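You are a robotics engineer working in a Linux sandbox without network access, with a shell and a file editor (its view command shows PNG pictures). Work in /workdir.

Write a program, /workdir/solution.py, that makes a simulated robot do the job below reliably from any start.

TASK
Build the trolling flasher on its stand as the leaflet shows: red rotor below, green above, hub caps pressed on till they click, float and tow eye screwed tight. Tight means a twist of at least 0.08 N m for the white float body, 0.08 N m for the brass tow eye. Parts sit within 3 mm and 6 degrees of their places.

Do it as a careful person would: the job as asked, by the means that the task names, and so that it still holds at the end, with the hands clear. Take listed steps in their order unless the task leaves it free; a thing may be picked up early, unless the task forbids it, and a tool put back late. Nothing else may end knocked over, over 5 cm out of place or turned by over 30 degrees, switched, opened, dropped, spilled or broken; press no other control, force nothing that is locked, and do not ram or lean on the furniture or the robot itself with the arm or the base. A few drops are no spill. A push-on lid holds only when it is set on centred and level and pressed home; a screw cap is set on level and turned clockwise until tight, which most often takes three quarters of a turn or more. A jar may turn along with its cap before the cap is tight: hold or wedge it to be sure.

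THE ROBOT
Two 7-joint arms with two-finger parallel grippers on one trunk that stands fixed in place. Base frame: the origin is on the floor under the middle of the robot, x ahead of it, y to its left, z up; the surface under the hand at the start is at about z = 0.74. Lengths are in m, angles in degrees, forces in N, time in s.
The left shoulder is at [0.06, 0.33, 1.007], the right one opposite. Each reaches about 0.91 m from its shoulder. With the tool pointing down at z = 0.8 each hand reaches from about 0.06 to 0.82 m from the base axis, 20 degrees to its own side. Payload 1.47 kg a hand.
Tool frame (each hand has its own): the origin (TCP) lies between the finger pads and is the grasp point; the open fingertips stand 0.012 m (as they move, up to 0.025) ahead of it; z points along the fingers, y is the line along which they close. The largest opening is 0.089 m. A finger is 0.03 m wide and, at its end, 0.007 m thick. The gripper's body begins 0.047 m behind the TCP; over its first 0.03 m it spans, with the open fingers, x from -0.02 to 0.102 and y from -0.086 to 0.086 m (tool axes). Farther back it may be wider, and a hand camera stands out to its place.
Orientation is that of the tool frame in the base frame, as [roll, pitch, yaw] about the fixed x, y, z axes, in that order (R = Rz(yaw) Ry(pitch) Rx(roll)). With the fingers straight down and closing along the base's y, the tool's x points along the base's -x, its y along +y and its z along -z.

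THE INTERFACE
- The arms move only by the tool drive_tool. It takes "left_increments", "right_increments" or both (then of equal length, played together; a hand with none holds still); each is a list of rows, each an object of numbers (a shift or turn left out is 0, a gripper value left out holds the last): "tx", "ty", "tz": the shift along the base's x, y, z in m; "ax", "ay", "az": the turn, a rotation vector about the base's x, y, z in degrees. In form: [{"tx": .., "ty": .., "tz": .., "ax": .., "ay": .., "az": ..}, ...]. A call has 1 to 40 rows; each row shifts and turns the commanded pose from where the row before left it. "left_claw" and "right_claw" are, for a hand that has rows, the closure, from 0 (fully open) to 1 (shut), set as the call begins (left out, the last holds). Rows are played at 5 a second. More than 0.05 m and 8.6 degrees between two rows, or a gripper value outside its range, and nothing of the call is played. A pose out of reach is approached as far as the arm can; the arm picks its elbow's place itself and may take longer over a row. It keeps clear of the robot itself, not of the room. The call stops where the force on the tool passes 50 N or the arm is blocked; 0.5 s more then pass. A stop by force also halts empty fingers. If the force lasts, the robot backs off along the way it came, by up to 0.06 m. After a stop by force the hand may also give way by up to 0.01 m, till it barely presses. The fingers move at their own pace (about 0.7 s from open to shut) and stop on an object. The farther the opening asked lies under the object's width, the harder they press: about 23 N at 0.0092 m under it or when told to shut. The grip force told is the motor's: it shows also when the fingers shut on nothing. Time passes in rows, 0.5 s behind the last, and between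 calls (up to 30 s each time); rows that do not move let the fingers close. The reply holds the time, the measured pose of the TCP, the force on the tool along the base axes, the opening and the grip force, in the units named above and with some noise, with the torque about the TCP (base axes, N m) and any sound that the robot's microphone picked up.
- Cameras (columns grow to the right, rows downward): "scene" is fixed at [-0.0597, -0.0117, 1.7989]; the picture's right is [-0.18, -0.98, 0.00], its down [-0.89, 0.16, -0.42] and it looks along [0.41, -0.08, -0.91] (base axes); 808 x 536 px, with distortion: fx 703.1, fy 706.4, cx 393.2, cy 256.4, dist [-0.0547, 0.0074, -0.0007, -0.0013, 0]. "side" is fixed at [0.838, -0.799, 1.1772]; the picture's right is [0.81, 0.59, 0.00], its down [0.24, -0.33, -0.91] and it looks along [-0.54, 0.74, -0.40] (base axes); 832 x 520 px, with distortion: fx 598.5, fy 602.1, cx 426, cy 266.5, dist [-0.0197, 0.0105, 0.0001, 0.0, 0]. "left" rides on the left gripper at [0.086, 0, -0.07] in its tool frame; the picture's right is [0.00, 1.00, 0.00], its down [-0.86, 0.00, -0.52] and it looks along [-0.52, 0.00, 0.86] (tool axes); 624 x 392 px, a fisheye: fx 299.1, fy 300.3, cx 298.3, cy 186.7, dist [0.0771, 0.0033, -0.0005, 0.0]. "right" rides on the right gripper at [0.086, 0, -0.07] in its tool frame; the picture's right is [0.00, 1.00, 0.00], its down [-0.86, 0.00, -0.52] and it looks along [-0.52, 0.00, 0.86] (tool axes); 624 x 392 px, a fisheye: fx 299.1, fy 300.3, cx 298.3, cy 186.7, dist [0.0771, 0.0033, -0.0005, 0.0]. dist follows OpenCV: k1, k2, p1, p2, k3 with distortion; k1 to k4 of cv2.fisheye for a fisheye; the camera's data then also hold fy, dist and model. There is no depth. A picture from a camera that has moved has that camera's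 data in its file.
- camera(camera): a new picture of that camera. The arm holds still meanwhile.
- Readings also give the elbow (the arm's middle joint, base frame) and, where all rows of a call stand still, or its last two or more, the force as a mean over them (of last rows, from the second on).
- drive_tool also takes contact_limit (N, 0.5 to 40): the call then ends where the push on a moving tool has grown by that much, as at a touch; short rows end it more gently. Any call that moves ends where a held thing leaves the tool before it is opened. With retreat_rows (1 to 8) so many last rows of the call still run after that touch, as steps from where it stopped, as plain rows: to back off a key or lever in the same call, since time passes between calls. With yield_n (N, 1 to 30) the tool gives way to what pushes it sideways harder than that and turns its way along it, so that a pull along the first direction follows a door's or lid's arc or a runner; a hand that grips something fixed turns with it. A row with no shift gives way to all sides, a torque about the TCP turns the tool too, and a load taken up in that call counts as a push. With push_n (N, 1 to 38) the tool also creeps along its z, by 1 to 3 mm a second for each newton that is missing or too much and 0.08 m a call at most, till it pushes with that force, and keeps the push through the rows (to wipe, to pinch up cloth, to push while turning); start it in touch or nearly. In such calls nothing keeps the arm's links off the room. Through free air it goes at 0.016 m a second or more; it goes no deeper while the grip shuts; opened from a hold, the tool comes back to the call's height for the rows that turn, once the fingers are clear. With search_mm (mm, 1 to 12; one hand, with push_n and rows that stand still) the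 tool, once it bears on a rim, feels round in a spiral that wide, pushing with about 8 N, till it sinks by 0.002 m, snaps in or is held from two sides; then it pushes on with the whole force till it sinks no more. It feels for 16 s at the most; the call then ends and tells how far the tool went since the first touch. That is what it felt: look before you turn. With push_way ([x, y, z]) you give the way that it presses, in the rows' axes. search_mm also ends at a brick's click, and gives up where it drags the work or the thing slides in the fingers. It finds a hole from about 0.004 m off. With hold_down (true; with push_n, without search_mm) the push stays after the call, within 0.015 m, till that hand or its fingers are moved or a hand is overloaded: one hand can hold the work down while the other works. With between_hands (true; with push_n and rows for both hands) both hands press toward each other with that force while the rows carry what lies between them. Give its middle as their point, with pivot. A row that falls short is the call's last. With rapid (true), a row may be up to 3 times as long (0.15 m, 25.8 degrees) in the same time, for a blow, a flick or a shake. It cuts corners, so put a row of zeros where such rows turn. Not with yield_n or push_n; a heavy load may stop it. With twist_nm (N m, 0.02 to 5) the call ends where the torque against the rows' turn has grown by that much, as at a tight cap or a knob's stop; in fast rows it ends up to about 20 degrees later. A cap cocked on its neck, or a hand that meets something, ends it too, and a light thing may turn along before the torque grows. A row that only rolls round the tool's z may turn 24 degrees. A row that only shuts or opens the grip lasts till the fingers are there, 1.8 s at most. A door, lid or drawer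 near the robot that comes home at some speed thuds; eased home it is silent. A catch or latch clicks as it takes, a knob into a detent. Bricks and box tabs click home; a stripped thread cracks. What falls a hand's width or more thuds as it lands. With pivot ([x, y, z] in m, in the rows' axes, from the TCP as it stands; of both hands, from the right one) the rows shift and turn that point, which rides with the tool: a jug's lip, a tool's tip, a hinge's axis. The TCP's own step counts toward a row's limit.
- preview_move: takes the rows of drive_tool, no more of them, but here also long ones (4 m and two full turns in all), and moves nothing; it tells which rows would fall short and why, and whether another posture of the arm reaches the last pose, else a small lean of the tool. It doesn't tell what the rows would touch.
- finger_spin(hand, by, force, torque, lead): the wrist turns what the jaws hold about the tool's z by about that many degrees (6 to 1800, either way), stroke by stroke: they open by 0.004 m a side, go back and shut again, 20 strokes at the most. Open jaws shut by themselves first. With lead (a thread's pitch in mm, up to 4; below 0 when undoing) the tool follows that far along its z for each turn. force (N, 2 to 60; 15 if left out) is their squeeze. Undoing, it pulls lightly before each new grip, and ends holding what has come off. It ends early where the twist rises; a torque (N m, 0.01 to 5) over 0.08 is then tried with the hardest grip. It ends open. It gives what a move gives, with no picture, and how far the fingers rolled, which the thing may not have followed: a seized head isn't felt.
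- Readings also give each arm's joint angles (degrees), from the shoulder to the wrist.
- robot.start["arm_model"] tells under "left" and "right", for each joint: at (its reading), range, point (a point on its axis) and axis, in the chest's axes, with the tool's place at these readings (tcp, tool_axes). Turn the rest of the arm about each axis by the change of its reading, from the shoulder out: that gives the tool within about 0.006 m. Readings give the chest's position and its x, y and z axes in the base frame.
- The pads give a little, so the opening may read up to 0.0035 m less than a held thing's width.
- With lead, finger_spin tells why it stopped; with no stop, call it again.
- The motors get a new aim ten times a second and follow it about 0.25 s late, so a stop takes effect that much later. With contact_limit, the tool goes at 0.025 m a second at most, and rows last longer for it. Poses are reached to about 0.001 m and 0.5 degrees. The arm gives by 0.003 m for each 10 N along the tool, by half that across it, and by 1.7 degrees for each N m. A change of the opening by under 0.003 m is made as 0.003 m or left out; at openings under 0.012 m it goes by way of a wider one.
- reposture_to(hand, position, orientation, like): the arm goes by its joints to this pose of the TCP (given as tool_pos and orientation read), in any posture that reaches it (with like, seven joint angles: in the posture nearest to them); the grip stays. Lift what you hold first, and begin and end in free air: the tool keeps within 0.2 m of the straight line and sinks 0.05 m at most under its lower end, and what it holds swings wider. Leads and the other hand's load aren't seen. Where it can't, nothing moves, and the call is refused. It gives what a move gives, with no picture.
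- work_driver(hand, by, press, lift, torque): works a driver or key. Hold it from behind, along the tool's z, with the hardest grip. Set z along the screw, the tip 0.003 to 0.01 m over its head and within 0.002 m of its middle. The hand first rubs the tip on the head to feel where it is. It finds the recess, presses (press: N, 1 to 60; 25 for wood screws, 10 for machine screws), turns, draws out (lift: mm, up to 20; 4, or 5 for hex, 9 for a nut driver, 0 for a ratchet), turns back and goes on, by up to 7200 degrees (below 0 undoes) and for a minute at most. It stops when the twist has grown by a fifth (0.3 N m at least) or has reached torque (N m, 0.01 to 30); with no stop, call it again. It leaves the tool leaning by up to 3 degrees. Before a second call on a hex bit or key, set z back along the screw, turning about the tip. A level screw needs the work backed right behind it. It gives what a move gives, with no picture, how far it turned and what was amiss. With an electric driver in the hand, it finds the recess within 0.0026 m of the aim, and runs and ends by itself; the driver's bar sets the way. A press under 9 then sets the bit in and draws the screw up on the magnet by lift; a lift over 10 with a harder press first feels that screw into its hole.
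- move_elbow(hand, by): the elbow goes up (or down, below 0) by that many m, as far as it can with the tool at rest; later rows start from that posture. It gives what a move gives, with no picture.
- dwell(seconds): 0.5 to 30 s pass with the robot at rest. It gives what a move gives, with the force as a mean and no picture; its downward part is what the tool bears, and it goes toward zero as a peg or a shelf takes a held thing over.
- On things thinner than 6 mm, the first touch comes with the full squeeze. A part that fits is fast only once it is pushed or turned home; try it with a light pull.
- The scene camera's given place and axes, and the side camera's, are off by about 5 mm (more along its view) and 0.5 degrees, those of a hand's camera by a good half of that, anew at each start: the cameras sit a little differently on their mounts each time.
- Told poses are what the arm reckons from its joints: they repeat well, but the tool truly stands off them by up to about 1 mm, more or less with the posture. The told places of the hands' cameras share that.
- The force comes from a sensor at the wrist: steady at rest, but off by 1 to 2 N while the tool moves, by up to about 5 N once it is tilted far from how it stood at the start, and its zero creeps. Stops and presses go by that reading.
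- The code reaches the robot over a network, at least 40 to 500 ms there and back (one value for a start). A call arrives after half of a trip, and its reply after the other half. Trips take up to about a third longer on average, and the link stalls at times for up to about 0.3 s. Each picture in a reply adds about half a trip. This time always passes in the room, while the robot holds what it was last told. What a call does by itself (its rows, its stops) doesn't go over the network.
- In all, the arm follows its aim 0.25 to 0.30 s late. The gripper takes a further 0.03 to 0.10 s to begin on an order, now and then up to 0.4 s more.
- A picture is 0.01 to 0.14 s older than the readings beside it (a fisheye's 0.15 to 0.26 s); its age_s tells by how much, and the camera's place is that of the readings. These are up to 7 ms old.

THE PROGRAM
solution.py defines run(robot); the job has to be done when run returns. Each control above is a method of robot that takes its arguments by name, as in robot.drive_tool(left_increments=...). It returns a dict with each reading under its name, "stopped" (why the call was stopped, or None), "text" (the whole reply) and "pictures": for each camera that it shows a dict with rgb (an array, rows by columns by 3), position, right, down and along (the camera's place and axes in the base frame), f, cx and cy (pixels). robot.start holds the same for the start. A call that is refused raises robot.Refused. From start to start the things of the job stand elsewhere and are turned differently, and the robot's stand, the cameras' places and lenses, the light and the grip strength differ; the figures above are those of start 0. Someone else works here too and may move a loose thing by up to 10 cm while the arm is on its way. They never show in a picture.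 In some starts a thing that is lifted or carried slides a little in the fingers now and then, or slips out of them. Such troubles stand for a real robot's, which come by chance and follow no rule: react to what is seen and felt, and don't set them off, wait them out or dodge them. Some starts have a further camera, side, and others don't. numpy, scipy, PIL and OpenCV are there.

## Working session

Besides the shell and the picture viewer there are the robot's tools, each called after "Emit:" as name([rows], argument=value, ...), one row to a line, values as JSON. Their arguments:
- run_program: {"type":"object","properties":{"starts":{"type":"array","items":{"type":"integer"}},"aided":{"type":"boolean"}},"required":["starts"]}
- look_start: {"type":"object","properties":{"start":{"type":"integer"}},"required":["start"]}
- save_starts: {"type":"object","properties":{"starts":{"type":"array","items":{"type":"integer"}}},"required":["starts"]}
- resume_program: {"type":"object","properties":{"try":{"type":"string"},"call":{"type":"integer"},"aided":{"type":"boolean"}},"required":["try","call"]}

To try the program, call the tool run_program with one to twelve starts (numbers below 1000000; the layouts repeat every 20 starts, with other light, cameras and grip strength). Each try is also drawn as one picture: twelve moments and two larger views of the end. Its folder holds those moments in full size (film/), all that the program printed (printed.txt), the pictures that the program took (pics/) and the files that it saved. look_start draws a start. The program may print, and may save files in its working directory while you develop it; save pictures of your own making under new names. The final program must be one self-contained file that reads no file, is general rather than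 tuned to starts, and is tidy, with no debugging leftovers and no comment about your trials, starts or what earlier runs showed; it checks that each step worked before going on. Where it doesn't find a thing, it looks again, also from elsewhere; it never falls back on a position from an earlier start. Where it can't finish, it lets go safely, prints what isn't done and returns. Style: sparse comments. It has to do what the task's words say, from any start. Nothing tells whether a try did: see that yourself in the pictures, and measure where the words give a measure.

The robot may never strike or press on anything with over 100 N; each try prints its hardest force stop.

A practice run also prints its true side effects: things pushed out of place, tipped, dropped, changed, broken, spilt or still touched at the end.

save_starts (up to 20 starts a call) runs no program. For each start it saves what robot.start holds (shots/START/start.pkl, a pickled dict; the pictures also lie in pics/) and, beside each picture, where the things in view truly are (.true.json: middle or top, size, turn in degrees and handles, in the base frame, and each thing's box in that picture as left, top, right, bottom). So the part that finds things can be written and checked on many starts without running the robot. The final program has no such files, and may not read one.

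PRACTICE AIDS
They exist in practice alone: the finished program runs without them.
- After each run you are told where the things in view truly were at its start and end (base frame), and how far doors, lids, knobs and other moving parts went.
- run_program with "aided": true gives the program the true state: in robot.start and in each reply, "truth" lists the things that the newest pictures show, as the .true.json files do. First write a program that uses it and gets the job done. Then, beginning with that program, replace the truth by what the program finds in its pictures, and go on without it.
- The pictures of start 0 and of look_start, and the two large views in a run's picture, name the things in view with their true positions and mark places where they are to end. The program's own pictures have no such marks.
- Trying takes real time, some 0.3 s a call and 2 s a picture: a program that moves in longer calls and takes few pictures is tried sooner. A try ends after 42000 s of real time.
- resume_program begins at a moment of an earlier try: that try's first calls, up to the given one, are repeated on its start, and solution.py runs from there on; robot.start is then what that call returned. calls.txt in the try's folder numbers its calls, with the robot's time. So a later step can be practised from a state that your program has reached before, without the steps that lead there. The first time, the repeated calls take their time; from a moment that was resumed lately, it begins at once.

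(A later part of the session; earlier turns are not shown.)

```bash
cd /workdir; cat src/i_hand.py
```

```text
OPEN = 88.9
STILL = [{}]
# The twist (N m) from which a screwed part is tight.
TIGHT = 0.08


class Setback(Exception):
    """Something went wrong that another attempt may mend."""


class Lost(Setback):
    """Things no longer lie where they were seen."""


class Blocked(Setback):
    """An arm finds no way from where it is."""


def line(A, B, step, degrees=6.0):
    far, turned_by = gap(A, B)
    count = max(1, math.ceil(max(far / step, turned_by / degrees) - 1e-6))
    return [between(A, B, (k + 1) / count) for k in range(count)]


def backed(T, distance):
    return shifted(T, -distance * T[:3, 2])


class Hand:
    """One arm with its gripper and camera. Openings are in mm."""

    def __init__(self, rig, name, chain):
        self.rig, self.name, self.chain = rig, name, chain
        self.side = 1 if name == 'left' else -1
        self.mount, self.cast, self.bias = MOUNT, 0.0, np.zeros(3)
        self.held = self.grip = self.width = self.sets = self.sent = None
        self.tried = []

    def read(self, reply):
        R = Rotation.from_euler('xyz', reply[self.name + '_orientation'], degrees=True).as_matrix()
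        self.told = pose(R, reply[self.name + '_tool_pos'])
        self.q = np.array(reply[self.name + '_joint angles'])
        self.opening = reply[self.name + '_opening'] / MM
        self.force = np.array(reply[self.name + '_wrist_force'])
        self.moment = np.array(reply[self.name + '_moment'])

    @property
    def T(self):
        """The tool's pose, as its camera's data have it."""
        return shifted(self.told, self.bias)

    @property
    def order(self):
        """The pose that the arm has been told to keep. Rows count from here."""
        return shifted(self.sent, self.bias)

    @property
    def other(self):
        return self.rig.hands[OTHER[self.name]]

    @property
    def load(self):
        """The held part, as a list of (shape, pose in the tool frame)."""
        return [(self.held.shape, self.grip)] if self.held else []

    def stance(self, T=None, q=None, opening=None):
        return Stance(self.chain, self.T if T is None else T, self.q if q is None else q,
                      self.opening if opening is None else opening, self.load)

    def call(self, name, path, **arguments):
        """Makes a call that moves along the path. Returns why it was stopped, if it was."""
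        stopped = self.rig.call(name, **arguments)['stopped'] or ''
        if stopped: note('stopped', self.name, stopped[:150], self.force, self.moment)
        if "row's line" in stopped:
            fine = path[:1] + [S for A, B in itertools.pairwise(path) for S in line(A, B, 0.3 * MM, 0.3)]
            self.sent = shifted(min(fine, key=lambda S: np.dot(gap(S, self.T), (1 / MM, 1))), -self.bias)
        else:
            self.sent = self.told if stopped or 'push_n' in arguments else shifted(path[-1], -self.bias)
        for hand in (self, self.other):
            if hand.held and (hand.opening < min(hand.width / 3, 1) or hand is self and 'left the' in stopped):
                kind, hand.held = hand.held, None
                raise Lost(f'the {kind.name} slipped out of the fingers')
        return stopped

    def drive(self, poses, opening=None, rest=0, **options):
        """Goes through the poses. Returns why it was stopped, if it was."""
        poses = [self.order, *poses]
        rows = [dict(zip(('tx', 'ty', 'tz', 'ax', 'ay', 'az'), np.r_[B[:3, 3] - A[:3, 3], turn_of(B @ inv(A))].tolist()))
                for A, B in itertools.pairwise(poses)] + STILL * rest
        poses += poses[-1:] * rest
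        if opening is not None:
            options[self.name + '_claw'] = float(np.clip(1 - opening / OPEN, 0, 1))
        for k in range(0, len(rows), 40):
            stopped = self.call('drive_tool', poses[k:k + 41], **{self.name + '_increments': rows[k:k + 40]}, **options)
            if stopped:
                return stopped
        return ''

    def feel(self, goal, step, limit):
        """A straight move that ends at a touch. Tells whether there was one."""
        return bool(self.drive(line(self.order, goal, step), contact_limit=limit))

    def glide(self, goal):
        """A straight move through free air."""
        for leeway in (0.002, 0.006):
            if self.drive(line(self.order, goal, 0.025, 8)):
                break
            if gap(self.T, goal)[0] < leeway:
                return
            note('glide off', (self.T[:3, 3] - goal[:3, 3]) / MM, self.force)
            self.sent = self.told
        raise Lost(f'the {self.name} arm was held up')

    def jaws(self, opening):
        self.drive([], opening, rest=1)

    def let_go(self, opening=None):
        self.held = None
        self.jaws(opening or max(self.width, self.opening) + 2 * LEEWAY)

    @contextlib.contextmanager
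    def leaving(self, opening, way):
        """Whatever happens within, the part stays where it is, and the hand opens and draws back."""
        self.held = None
        try:
            yield
        finally:
            self.jaws(opening)
            self.glide(shifted(self.order, way))

    def reposture(self, T, q):
        """Goes to the posture by the joints. Where the robot declines, rows take it along the same way."""
        angles = Rotation.from_matrix(T[:3, :3]).as_euler('xyz', degrees=True).tolist()
        for share in (0.25, 0.33, 0.5, 1):
            try:
                stopped = self.call('reposture_to', [T], hand=self.name, position=(T[:3, 3] - self.bias).tolist(),
                                    orientation=angles, like=q.tolist())
                break
            except self.rig.robot.Refused:
                note('reposture refused', share, self.q, q)
                steps = np.linspace(self.q, self.q + share * (q - self.q), 8)
                poses = self.chain.forward(steps)[0]
                poses[:, :3, 3] += self.order[:3, 3] - poses[0, :3, 3]
                stopped = self.drive([S for A, B in itertools.pairwise(poses) for S in line(A, B, 0.025, 7)])
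                if stopped:
                    break
        if np.abs(self.q - q).max() > 12: note('posture off', self.q, q)
        if stopped or gap(self.T, T)[0] > 0.01:
            self.sent = self.told
            raise Setback(f'the {self.name} arm was held up')

    def look(self):
        view = View(self.rig.robot.camera(camera=self.name)['pictures'][self.name], self.cast)
        view.tool = view.T @ inv(MOUNT)
        self.bias = view.tool[:3, 3] - self.told[:3, 3]
        view.T = view.tool @ self.mount
        view.hands = gripper(view.tool, self.opening + 0.8)[:2] + gripper(self.other.T, self.other.opening + 0.8)
        return view

    def tune(self, views):
        """Learns the camera's place and colours from some of its views with open fingers, and corrects these."""
        self.mount, self.cast = calibrate(views, self.opening + 0.8), colour_cast([view.rgb for view in views])
        for view in views:
            view.T, view.cast = view.tool @ self.mount, self.cast
        return views


class Turning:
    """A hand that turns the part between its fingers about its axis. Angles count clockwise from mid-stroke."""

    def __init__(self, hand, part, middle=0):
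        self.hand, self.centre, self.axis = hand, part[:3, 3], part[:3, 2]
        hand.drive([], rest=3)
        self.middle, self.idle = turned(hand.T, turn(self.axis * -middle), self.centre), self.twist

    @property
    def reached(self):
        return -turn_of(self.hand.order @ inv(self.middle)) @ self.axis

    @property
    def twist(self):
        return (self.hand.moment + np.cross(self.hand.T[:3, 3] - self.centre, self.hand.force)) @ self.axis

    def to(self, goal, step, sunk=0.0, **options):
        angles = np.linspace(self.reached, goal, math.ceil(abs(goal - self.reached) / step) + 1)[1:]
        poses = [shifted(turned(self.middle, turn(self.axis * -a), self.centre), self.axis * -sunk) for a in angles]
        return self.hand.drive(poses, **options)

    def regrip(self, start, opening):
        hand = self.hand
        hand.jaws(opening)
        hand.sent = hand.told
        upright = angle(hand.T[:3, 2], -self.axis) < 10
        if self.to(start, 22.5 if upright else 8, rest=3, rapid=upright):
            raise Setback(f'the {hand.name} arm was held up')
        self.idle = self.twist
        hand.jaws(0)
        if abs(hand.opening - hand.width) > 2.5:
            raise Lost('the fingers missed the part to be turned')

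    def screw(self, span, opening, turns, deeper=0.0):
        """Turns stroke by stroke, slowly once it is stiff, with new grips that lie deeper. Tells whether it became tight."""
        twist, stiff, stopped = 0, 0, False
        for _ in range(round(turns * 360 / span) + 60):
            if self.reached > span / 2 - 1:
                turns -= span / 360
                if turns < 0:
                    break
                self.middle, deeper = shifted(self.middle, self.axis * -deeper), 0
                self.regrip(-span / 2, opening)
            if stopped or twist > 0.045:
                stopped = self.to(min(self.reached + 3, span / 2), 4, 0.003, rest=3)
            else:
                stopped = self.to(span / 2, 8.4 if span > 90 else 3, 0.0015, rest=3, twist_nm=0.075)
            before, twist = twist, self.twist - self.idle
            stiff += twist > 0.045
            note('stroke', turns, self.reached, twist, self.hand.force, self.hand.opening, self.hand.T[:3, 3] / MM)
            if twist > 1.6 * TIGHT or min(before, twist) > 1.45 * TIGHT or stiff > 20:
                break
        return twist > 1.2 * TIGHT


class Rig:
    def __init__(self, robot):
        self.robot, start = robot, robot.start
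        chest = pose(Rotation.from_matrix(np.array(start['chest axes']).T).as_matrix(), start['chest position'])
        self.hands = {name: Hand(self, name, Chain(start['arm_model'][name], chest)) for name in HANDS}
        self.sounds = ''
        for hand in self.hands.values():
            hand.read(start)
            hand.sent = hand.told

    def call(self, name, **arguments):
        self.reply = reply = getattr(self.robot, name)(**arguments)
        self.sounds += str(reply.get('heard', ''))
        if 'heard' in reply: note('heard', reply['heard'])
        for hand in self.hands.values():
            hand.read(reply)
        return reply


# --------------------------------------------------------- keeping clear

# Straight moves by which a hand gets into free air: back along its fingers, out to its own side, and up.
WAYS_OUT = np.array([(0, 0, 0), (0, 0, 3), (4, 0, 0), (0, 0, 7), (9, 0, 0), (0, 7, 2), (0, 0, 12), (8, 0, 8), (3, 13, 5),
                     (0, 0, 18)]) / 100
BALL_SIDES = unit([[0, 0, -1], [0.87, 0, -0.5], [0, 1, -0.1], [0.7, 0.7, -0.2], [0, -1, -0.3]])


def apart(these, those, reach):
    """Least distance between two lists of (shape, pose), up to `reach`."""
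    if not those:
        return reach
    middles, radii = np.array([apply(T, s.middle) for s, T in those]), np.array([s.radius for s, _ in those])
    for shape, T in these:
        back = inv(T)
        outside = np.linalg.norm(np.maximum(np.abs(apply(back, middles) - shape.middle) - shape.half, 0), axis=1)
        for k in np.flatnonzero(outside < radii + reach):
            other, S = those[k][0], back @ those[k][1]
            reach = other.nearest(apply(inv(S), shape.vertices), shape.nearest(apply(S, other.cloud), reach))
    return reach


class Stance:
    """The room that an arm takes up, with its gripper and what that holds."""

    def __init__(self, chain, T, q, opening, load=()):
        self.bodies = gripper(T, opening) + [(shape, T @ grip) for shape, grip in load]
        self.balls = chain.balls(q)


class Space:
    """What a hand has to keep clear of: the room, some bodies, and stances of the other arm."""

    def __init__(self, room, bodies, others=()):
        self.room, self.bodies, self.others = room, bodies, others

    def of_points(self, points, reach=0.004):
        flat = points.reshape(-1, 3)
        d, low, high = self.room.distance(flat), flat.min(0), flat.max(0)
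        for shape, T in self.bodies:
            middle = apply(T, shape.middle)
            if norm(middle - np.clip(middle, low, high)) < shape.radius + reach:
                local = apply(inv(T), flat)
                near = (np.abs(local - shape.middle) < shape.half + reach).all(1)
                d[near] = np.minimum(d[near], shape.distance(local[near]))
        return d.reshape(points.shape[:-1])

    def of_bodies(self, bodies, reach):
        for shape, T in bodies:
            reach = min(reach, self.room.distance(apply(T, shape.cloud)).min())
        return apart(bodies, self.bodies, reach) if reach > -MM else reach

    def tall(self):
        points = np.vstack([np.empty((0, 3))] + [apply(T, shape.cloud[::6]) for shape, T in self.bodies])
        return points[points[:, 2] > TABLE + 0.06]

    def of_arms(self, stance, reach):
        points = stance.balls[ARM_BALLS, None] + (BALL_RADII[ARM_BALLS, None, None] + 0.01) * BALL_SIDES
        reach = min(reach, self.room.above(points).min())
        reach = (cdist(self.tall, stance.balls[:10]) - BALL_RADII[:10]).min(initial=reach)
        for other in self.others:
            gaps = cdist(stance.balls, other.balls) - BALL_RADII[:, None] - BALL_RADII
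            reach = min(reach, gaps[ARM_BALLS[:, None] | ARM_BALLS].min())
        return reach

    def from_others(self, stance, reach):
        reach = self.of_arms(stance, reach)
        for other in self.others:
            reach = apart(stance.bodies, other.bodies, reach + 0.006) - 0.006 if reach > -MM else reach
        return reach

    def clearance(self, stance, reach=0.012):
        reach = self.from_others(stance, reach)
        return self.of_bodies(stance.bodies, reach) if reach > -MM else reach

    def open_spots(self):
        """The places on the table or a tray, one for each hand, with the most level room round them."""
        middle = self.room.stand[:3, 3]
        spots = middle + box(np.arange(-0.25, 0.1, 0.015), np.arange(-0.45, 0.46, 0.015), (0, 0.012))
        spots = spots[(spots[:, 0] > 0.28) & (np.abs(spots[:, 1] - middle[1]) > 0.13)]
        level, room = np.ones(len(spots), bool), -0.06 * np.linalg.norm(spots - middle, axis=1)
        for radius in np.arange(0.01, 0.085, 0.01):
            ring = spots[level, None] + lathe((radius, 0.006), sides=20)
            level[level] = ((np.abs(self.of_points(ring, 0.007) - 0.006) < MM) & self.room.allows(ring)).all(1)
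            room += 0.01 * level
            if not level.any():
                break
        return [spots[np.where((spots[:, 1] > middle[1]) == left, room, -1).argmax()] for left in (True, False)]

    def way_out(self, hand):
        """The roomiest way, aside and then up, for a hand that is hemmed in."""
        best, found = -np.inf, []
        if self.clearance(hand.stance(), 0.03) < 0.025:
            for far, yaw in [(0, 0), *itertools.product((0.03, 0.06, 0.1), range(0, 360, 30))]:
                aside = shifted(hand.T, far * turn(Z * yaw) @ X)
                above, room = shifted(aside, Z * 0.07), 0.008
                if hand.chain.goes_on(hand.q, aside) and hand.chain.goes_on(hand.q, above):
                    for T in line(hand.T, aside, 0.01) + line(aside, above, 0.01):
                        room = self.clearance(hand.stance(T), room) if room > best else room
                    if room > best + 0.3 * MM:
                        best, found = room, [aside, above]
        return found

    def route(self, hand, goal, roundabout=False):
        """Legs to the goal: (pose, None) for a straight move, (pose, joint angles) for a move by the joints.

        A roundabout way leads through one more posture, which is sought at random.
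        """
        ends = hand.T, goal
        ways = np.array([[shifted(backed(T, back), [0, out * hand.side, up]) for back, out, up in WAYS_OUT] for T in ends])
        qs, costs = (a.reshape(2, len(WAYS_OUT), -1) for a in hand.chain.solve(ways.reshape(-1, 4, 4)))
        usable = np.isfinite(costs[..., 0]) & (np.abs(qs - qs[:, :1]).max(2) < 60)
        if not usable[1, 0]:
            return None
        qs[0], usable[0, 0] = hand.q + qs[0] - qs[0, 0], True
        margins = [self.clearance(hand.stance(T, q)) for T, q in zip(ends, qs[:, 0])]
        if margins[1] < MM:
            return None

        def straight(P, Q, q, margin):
            return all(self.clearance(hand.stance(T, q)) > margin for T in line(P, Q, 0.012))

        @functools.cache
        def leads_out(end, k):
            return (self.clearance(hand.stance(ways[end, k], qs[end, k])) > 0.01
                    and straight(ends[end], ways[end, k], qs[end, k], min(margins[end], 0.005) - MM))

        def swung(qa, qb):
            count = int(np.abs((qb - qa) * [1, 1, 1, 1, 0.6, 0.6, 0.4]).max() / 2.5) + 3
            steps = np.linspace(qa, qb, count)
            poses = hand.chain.forward(steps)[0]
            points = poses[:, :3, 3]
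            stray = np.linalg.norm(points - np.linspace(points[0], points[-1], count), axis=1).max()
            if stray > 0.18 or points[:, 2].min() < points[[0, -1], 2].min() - 0.04:
                return False
            order = np.argsort(np.arange(1, count - 1) * 0.618 % 1) + 1
            return all(self.clearance(hand.stance(poses[k], steps[k])) > 0.009 for k in order)

        far, turned_by = gap(*ends)
        if far < 0.3 * MM and turned_by < 0.3:
            return []
        if (far < 0.08 and turned_by < 30 and np.abs(hand.q - qs[1, 0]).max() < 45 and not locks(hand.q, qs[1, 0])
                and straight(*ends, qs[1, 0], min(margins) - 2 * MM)):
            return [(goal, None)]
        detours = np.linalg.norm(WAYS_OUT, axis=1) + WAYS_OUT.any(1) * (0.06 + locks(qs, qs[:, :1]))
        pairs = sorted(itertools.product(*map(np.flatnonzero, usable)), key=lambda k: detours[0, k[0]] + detours[1, k[1]])
        pairs = ((a, b) for a, b in pairs if leads_out(0, a) and leads_out(1, b))
        rng = np.random.default_rng(0)
        for a, b in itertools.islice(itertools.cycle(pairs), 800) if roundabout else pairs:
            swings = [(ways[1, b], qs[1, b])]
            if roundabout:
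                via = qs[0, a] + rng.random() * (qs[1, b] - qs[0, a]) + rng.normal(size=7) * [22, 20, 0, 22, 25, 22, 30]
                via = np.clip(via, *(hand.chain.range + [15, -15]).T)
                swings.insert(0, (hand.chain.forward(via[None])[0][0], via))
                if via[3] < 40 or self.clearance(hand.stance(*swings[0]), 0.025) < 0.02:
                    continue
            if all(swung(qa, qb) for qa, qb in itertools.pairwise([qs[0, a]] + [q for _, q in swings])):
                return [(ways[0, a], None)] * bool(a) + swings + [(goal, None)] * bool(b)
        return None
```

```bash
cd /workdir; sed -n 1,360p src/l_job.py
```

```text
# ----------------------------------------------------------------- the job

PARKS = [(0.42, 0.38, 0.97), (0.36, 0.45, 1.0), (0.3, 0.42, 1.08), (0.3, 0.6, 1.0), (0.15, 0.62, 1.08)]
IN_HAND = (3, 0.6, 3, 1.5, 8, 1.5)
# Where a part is tried, one after the other, until it goes in.
PECKS = [0.9 * MM * math.sqrt(k) * turn(Z * 137.5 * k) @ X for k in range(19)]


def perch(x, y, z):
    return pointing_down(180, [x, y, z]) @ pose(turn(Y * 15))


def landmarks(shape, T):
    return apply(T, shape.cloud[::len(shape.cloud) // 30 + 1])


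def borne_out(verdict, colours=0.7, edges=0.35):
    return verdict[1] > colours and verdict[2] > edges


def fit_held(hand, views, play):
    """The held part's pose, with the views' offsets. Where it does not fit at once, it has slid along the pads."""
    kind, T, axes = hand.held, hand.T @ hand.grip, hand.T[:3, :3]
    pads = apply(hand.T, Z * 0.018)

    def fit(start):
        S, offsets = refine(kind.shape, start, views, (8, 4, 3, 2, 2), IN_HAND, axes, play, apply(inv(start), pads))
        return judge(kind.shape, S, views, offsets), unspun(kind, S, T), offsets

    best = fit(T)
    if not borne_out(best[0], 0.88, 0.6):
        slid = np.array([shifted(turned(T, turn(axes[:, 1] * a), pads), axes @ [x, 0, z] * MM)
                         for x, z, a in box(range(-8, 9, 4), range(-4, 13, 4), (-12, 0, 12))])
        merits = rough_merit(kind, slid[:, :3, :3], slid[:, :3, :3] @ kind.core + slid[:, :3, 3], views)
        other = max((fit(S) for S in slid[np.argsort(-merits)[:4]]), key=lambda found: found[0][0])
        note('slid?', best[0][:3], other[0][:3], gap(other[1], T))
        if other[0][0] > best[0][0] + 0.15 * abs(best[0][0]) and other[0][2] > best[0][2] + 0.03:
            best = other
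    note('grip', hand.name, (apply(best[1] @ inv(T), pads) - pads) @ axes / MM, turn_of(best[1] @ inv(T)) @ axes, 'judge', *best[0][1:3], 'opening', hand.opening)
    if not borne_out(best[0], 0.45, 0.3):
        raise Setback(f'the {kind.name} is not to be made out in the fingers')
    return best[1] @ kind.flip if upside_down(kind, best[1], views) else best[1], best[2]


def present_grasp(hand):
    return Grasps([(inv(hand.grip), hand.width, 0, True, 0)])


def over(hand, seat, height):
    """The tool's pose that holds the part at this height over the seat."""
    return shifted(seat, seat[:3, 2] * height) @ inv(hand.grip)


def height_over(hand, seat):
    return apply(inv(seat) @ hand.T, hand.grip[:3, 3])[2]


def swivel_opening(hand):
    """How far the fingers open to be clear of their part, also while they turn round it."""
    return hand.width + {'eye': 34, 'float': 10}.get(hand.held.sort, 2 * LEEWAY)


def moved_much(kind, A, B):
    return norm(apply(A, kind.core) - apply(B, kind.core)) > 3 * MM or gap(A, B)[1] > 6


class Job:
    def __init__(self, robot):
        self.rig = Rig(robot)
        self.hands = list(self.rig.hands.values())
        self.room, self.tower, self.loose = None, Tower(None), []
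        self.surveys, self.surveyed, self.undone = 0, False, []
        self.offered, self.unseen, self.slack = None, False, False
        self.start_afresh()

    def start_afresh(self):
        self.setbacks, self.since, self.misses, self.fastened = 0, 0, [], False
        for hand in self.hands:
            hand.tried = []

    @property
    def holder(self):
        return next((hand for hand in self.hands if hand.held), None)

    def bodies(self, but=None):
        """The parts, with the next one on its seat as long as it may be there unseen."""
        unseen = [(self.tower.wanted.shape, self.room.stand @ self.offered)] if self.unseen and not self.holder else []
        return bodies_of(thing for thing in self.loose + self.tower.parts if thing is not but) + unseen

    def space(self, hand=None, but=None):
        return Space(self.room, self.bodies(but), [hand.other.stance()] if hand else [])

    # Moving about

    def follow(self, hand, goal, roundabout=False):
        legs = self.space(hand).route(hand, goal, roundabout)
        if roundabout: note('roundabout', hand.name, legs and len(legs))
        for T, q in legs or ():
            if q is None:
                hand.glide(T)
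            else:
                hand.reposture(T, q)
        return legs is not None

    def park(self, hand, stances=()):
        """Takes the hand out of the way of these stances of the other arm."""
        for attempt in range(3):
            for T in self.space(hand).way_out(hand) if attempt == 2 else ():
                note('way out', hand.name, (T - hand.T)[:3, 3])
                hand.feel(T, 0.005, 5)
            for x, y, z in PARKS:
                goal = perch(x, y * hand.side, z)
                q = hand.chain.posture(goal)
                if q is not None and Space(self.room, self.bodies(), stances).clearance(hand.stance(goal, q), 0.03) > 0.025:
                    if gap(hand.T, goal)[0] < 0.01 or self.follow(hand, goal, attempt > 0):
                        return

    def get_to(self, hand, goal):
        """Takes the hand to the goal if there is a way. The other makes way if it has to and holds nothing."""
        q = hand.chain.posture(goal)
        if q is None:
            return False
        there = hand.stance(goal, q)
        roomy = hand.other.held or Space(self.room, [], [hand.other.stance()]).from_others(there, 0.02) > 0.015
        if roomy and self.follow(hand, goal):
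            return True
        if not hand.other.held:
            note('making way for', hand.name)
            self.park(hand.other, [there])
            if self.follow(hand, goal):
                return True
        note('by way of the park', hand.name)
        self.park(hand, [hand.other.stance()])
        return self.follow(hand, goal) or self.follow(hand, goal, True)

    def travel(self, hand, goal):
        if not self.get_to(hand, goal):
            raise Blocked(f'the {hand.name} hand has no free way')

    def open_up(self, hand):
        if hand.opening < OPEN - 2:
            for rise in (0, 0.02, 0.04, 0.07):
                T = shifted(hand.T, Z * rise)
                if self.space(hand).clearance(hand.stance(T, opening=OPEN), 0.005) > 0.004:
                    break
            if rise:
                self.travel(hand, T)
            hand.jaws(OPEN)

    # Looking

    def look_at(self, hand, points, bodies, others=None, **wishes):
        """Takes the hand to where its camera shows the points."""
        self.open_up(hand)
        space = Space(self.room, self.bodies(), [] if others is None else others)
        banned = []
        while len(banned) < 6:
            goal = plan_look(hand, points, space, bodies + self.room.fixtures, banned, **wishes)
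            if goal is None:
                break
            if self.follow(hand, goal) if hand.other.held else self.get_to(hand, goal):
                return
            note('viewpoint out of reach')
            banned.append(goal)
        raise Blocked('there is no place to look from')

    def view(self, hand, but=None):
        view = hand.look()
        view.blockers = self.room.fixtures + self.bodies(but)
        for shape, T in self.bodies(but) + [(STAND, self.room.stand)]:
            view.claim(shape, T)
        return view

    def scene(self):
        picture = self.rig.robot.camera(camera='scene')['pictures']['scene']
        return View(picture, colour_cast([picture['rgb']]))

    def find_trays(self):
        views = []
        for x, y in ((0.42, 0.38), (0.48, 0.27), (0.35, 0.22)):
            for hand in self.hands:
                goal = perch(x, y * hand.side, 0.97)
                hand.reposture(goal, hand.chain.posture(goal))
                views += hand.tune([hand.look()])
            ground = Ground(views + [self.scene()])
            if len(ground.trays()) == 2:
                self.room = self.tower.room = Room(ground)
                self.room.trays = [(TRAY, T) for T in ground.trays()]
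                return
        raise Setback('the trays are not to be seen')

    def survey(self):
        """Looks over the whole table for the trays, the stand and the parts that are still loose."""
        if self.room is None:
            self.find_trays()
        views, spread = [], 1 + 0.25 * (self.surveys % 3)
        for hand, (_, tray) in zip(self.hands, self.room.trays):
            self.open_up(hand)
            own = []
            for x, y in ((-0.06, -0.15), (0.03, -0.15), (0.03, 0), (-0.06, 0), (-0.06, 0.15), (0.03, 0.15)):
                for z in (0.94, 0.98, 1.02):
                    goal = perch(*(tray[:2, 3] + spread * np.array([x, y * hand.side])), z)
                    q = hand.chain.posture(goal)
                    if q is not None and self.space().clearance(hand.stance(goal, q), 0.02) > 0.015 and self.get_to(hand, goal):
                        own.append(hand.look())
                        break
            views += hand.tune(own) if self.room.stand is None else own
        self.surveys += 1
        self.map_table(views)
        for view in views:
            view.blockers = self.room.fixtures + bodies_of(self.tower.parts)
            for shape, T in [(STAND, self.room.stand)] + bodies_of(self.tower.parts):
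                view.claim(shape, T)
        things = find_things([kind for kind in KINDS.values() if self.tower.needs(kind)], views, self.room)
        self.loose = [thing for thing in things if not self.tower.touches(thing.core)]
        self.surveyed = True
        note('survey', self.room.stand[:2, 3], heading(self.room.stand[:3, 0]), [(t.kind.name, (t.core * 1000).round().astype(int).tolist(), round(angle(t.T[:3, 2], Z)), round(t.merit)) for t in self.loose])

    def map_table(self, views):
        ground = Ground(views + [self.scene()])
        trays, stand = ground.trays(), ground.stand()
        if self.room.stand is None:
            if len(trays) < 2 or stand is None:
                raise Lost('the trays or the stand are not to be seen')
            self.room = self.tower.room = Room(ground)
            self.room.stand = fit_flat(STAND, stand, views, (0, 90))[1]
        elif stand is not None and gap(stand, self.room.stand)[0] > 0.01:
            yaw = wrap(heading(stand[:3, 0]) - heading(self.room.stand[:3, 0]), 180)
            stand = pose(turn(Z * yaw) @ self.room.stand[:3, :3], stand[:3, 3])
            fits = fit_flat(STAND, stand, views, (0, -90 * np.sign(yaw))), fit_flat(STAND, self.room.stand, views, (0,))
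            self.tower.move(max(fits, key=lambda fit: fit[0])[1] @ inv(self.room.stand))
            note('stand refitted', fits[0][0], fits[1][0], self.room.stand[:2, 3])
        if len(trays) == 2:
            self.room.fit_trays(trays, views)

    def two_views(self, points, but, rise):
        hand, views = self.hands[int(points[:, 1].mean() < self.room.stand[1, 3])], []
        for _ in range(2):
            side = views[0].eye - points.mean(0) if views else None
            hiders = bodies_of(thing for thing in self.loose + self.tower.parts if thing is not but)
            self.look_at(hand, points, hiders, side=side, apart_by=45, rise=rise)
            views.append(self.view(hand, but))
        return views

    def missed(self, thing):
        return sum(norm(thing.core - place) < 0.015 for place in self.misses)

    def examine(self, thing, kind):
        """Measures a loose part from close by, and returns the views."""
        views = self.two_views(landmarks(thing.shape, thing.T), thing, 55)
        doubtful = kind.sort == 'eye' or self.missed(thing) or thing.merit == np.inf
        found = identify({kind, thing.kind}, thing.core, views, self.room, thing, doubtful)
        if upside_down(found.kind, found.T, views):
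            found = settle(found.kind, found.T @ found.kind.flip, 'free', views, self.room)
        note('examined', found.kind.name, found.lie, found.merit, 'moved', (found.core - thing.core) / MM, 'tilt', angle(thing.T[:3, 2], Z), angle(found.T[:3, 2], Z), *judge(found.shape, found.T, views)[1:3])
        show('examine ' + thing.kind.name, views, [(found.shape, found.T)], apply(found.T, found.shape.middle), max(0.025, found.shape.radius * 1.2))
        if found.merit < 60:
            self.misses.append(thing.core)
            raise Lost(f'the {thing.kind.name} is not where it was')
        vars(thing).update(vars(found))
        return views

    def likely(self, kind):
        """The loose parts of a kind, or else those that it may have been mistaken for."""
        ranked = sorted(self.loose, key=lambda thing: -thing.merit / (1 + self.missed(thing)))
        own = [thing for thing in ranked if thing.kind is kind][:self.tower.needs(kind)]
        alike = [thing for thing in ranked if thing.kind.colour == kind.colour and thing not in own
                 and sum(other.kind is thing.kind for other in ranked) > self.tower.needs(thing.kind)]
        return own or alike

    # Taking a part

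    def grasp(self, hand, kind, grasps, g, goal, bodies, anyhow=False):
        """Goes in from the standoff and shuts the fingers on the part."""
        width, start = grasps.width[g], backed(goal, (goal[:3, 3] - hand.T[:3, 3]) @ goal[:3, 2])
        space = Space(self.room, bodies)
        gape = max((GAPE, GAPE + 1, GAPE + 2), key=lambda gape: 0.2 * gape + min(
            space.of_bodies(gripper(backed(goal, back), width + 2 * gape)[:1], 0.005) / MM for back in (0, 0.01)))
        hand.drive(line(hand.order, start, 0.02, 8), width + 2 * gape, rest=1)
        hand.feel(goal, 0.005, 5)
        note('at grasp', (hand.T[:3, 3] - goal[:3, 3]) @ goal[:3, :3] / MM, hand.force, 'gape', gape)
        if gap(hand.T, goal)[0] < 2.5 * MM:
            hand.jaws(0)
            note('shut', hand.opening, 'of', width, hand.force, self.rig.reply[hand.name + '_grasp_force'])
            if hand.opening > 0.5 and (abs(hand.opening - width) < 2.5 or anyhow):
                hand.held, hand.grip, hand.width, hand.sets = kind, inv(grasps.T[g]), hand.opening, grasps.sets[g]
                return
            hand.jaws(max(width, hand.opening) + 2 * gape)
        hand.glide(start)
        raise Lost(f'the fingers missed the {kind.name}')

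    def stand_off(self, hand, goal, width):
        """Takes the hand to the start of its way in, with the fingers as wide as there is room for."""
        goal = backed(goal, STANDOFF)
        q = hand.chain.posture(goal)
        if q is None:
            raise Setback(f'the {hand.name} arm does not reach')
        space = Space(self.room, self.bodies(), [hand.other.stance()] if hand.other.held else [])
        opening = next((o for o in (OPEN, 65, 45) if o > width + 2 * GAPE
                        and space.clearance(hand.stance(goal, q, o), 0.008) > 0.007), width + 2 * GAPE)
        if opening < hand.opening - 2:
            hand.jaws(opening)
        self.travel(hand, goal)

    def holds(self, thing, grasps):
        places = twins(thing.kind, thing.T) if grasps is grasps_of(thing.kind) else np.array([thing.T])
        return {hand: Holds(hand, grasps, places, self.space(but=thing), False) for hand in self.hands}

    def last_look(self, hand, thing, views):
        """A part's pose as the hand that is about to take it sees it."""
        kind, view = thing.kind, self.view(hand, thing)
        if thing.lie == 'built':
            view.claimed[:] = 0
        reaches = (10,) * (thing.lie == 'built') + (5, 3, 2, 2)
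        T, offsets = refine(kind.shape, thing.T, [view] + views, reaches, SLACKS[thing.lie], play=0.8)
        T = unspun(kind, shifted(T, offsets[0]), thing.T)
        verdict = judge(kind.shape, T, [view])
        note('last look', (apply(T, kind.core) - thing.core) / MM, gap(T, thing.T)[1], *verdict[1:3])
        show('last look', [view], [(kind.shape, T)], thing.core)
        if not borne_out(verdict, 0.5 if kind.sort == 'eye' else 0.65, 0.3):
            raise Lost(f'the {kind.name} has been moved')
        return T

    def pick(self, thing, views, plan):
        """Takes hold of a part as planned."""
        kind, (_, hand, grasps, g, place, purpose) = thing.kind, plan
        goal = place @ grasps.T[g]
        note('plan', plan[0], hand.name, 'width', grasps.width[g], 'q', grasps.cost[g], 'lean', angle(goal[:3, 2], -Z), purpose, 'model' if grasps is grasps_of(kind) else 'rough')
        hand.tried.append(goal)
        self.stand_off(hand, goal, grasps.width[g])
        self.misses.append(thing.core)
        T = self.last_look(hand, thing, views)
        self.grasp(hand, kind, grasps, g, T @ inv(thing.T) @ goal, self.bodies(thing) + [(kind.shape, T)], purpose == 'move')
        self.loose.remove(thing)
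        self.since = self.setbacks
        return hand

    def lift(self, hand):
        """Raises the held part off what it lies on, or off the rod."""
        low = apply(hand.T @ hand.grip, hand.held.shape.vertices)[:, 2].min()
        threaded = self.tower.parts and norm((hand.T @ hand.grip - self.room.stand)[:2, 3]) < 0.008
        hand.glide(shifted(hand.order, Z * max(LIFT, self.tower.top() + 0.012 - low if threaded else 0)))

    def ends(self, but=None):
        grasps, seats = grasps_of(self.tower.wanted), self.tower.seats()
        return {hand: Holds(hand, grasps, seats, self.space(but=but), True) for hand in self.hands}

    def fetch(self):
        """Picks up the next part. One that is hemmed in is first moved into the open."""
        kind, ends, hemmed = self.tower.wanted, self.ends(), []
        for thing in self.likely(kind):
            views = self.examine(thing, kind)
            if thing.kind is kind:
                plan = plan_fetch(self.holds(thing, grasps_of(kind)), ends)
                if plan:
                    return self.lift(self.pick(thing, views, plan))
                note('no plan')
                hemmed.append((thing, views))
        for rough, (thing, views) in itertools.product((False, True), hemmed):
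```

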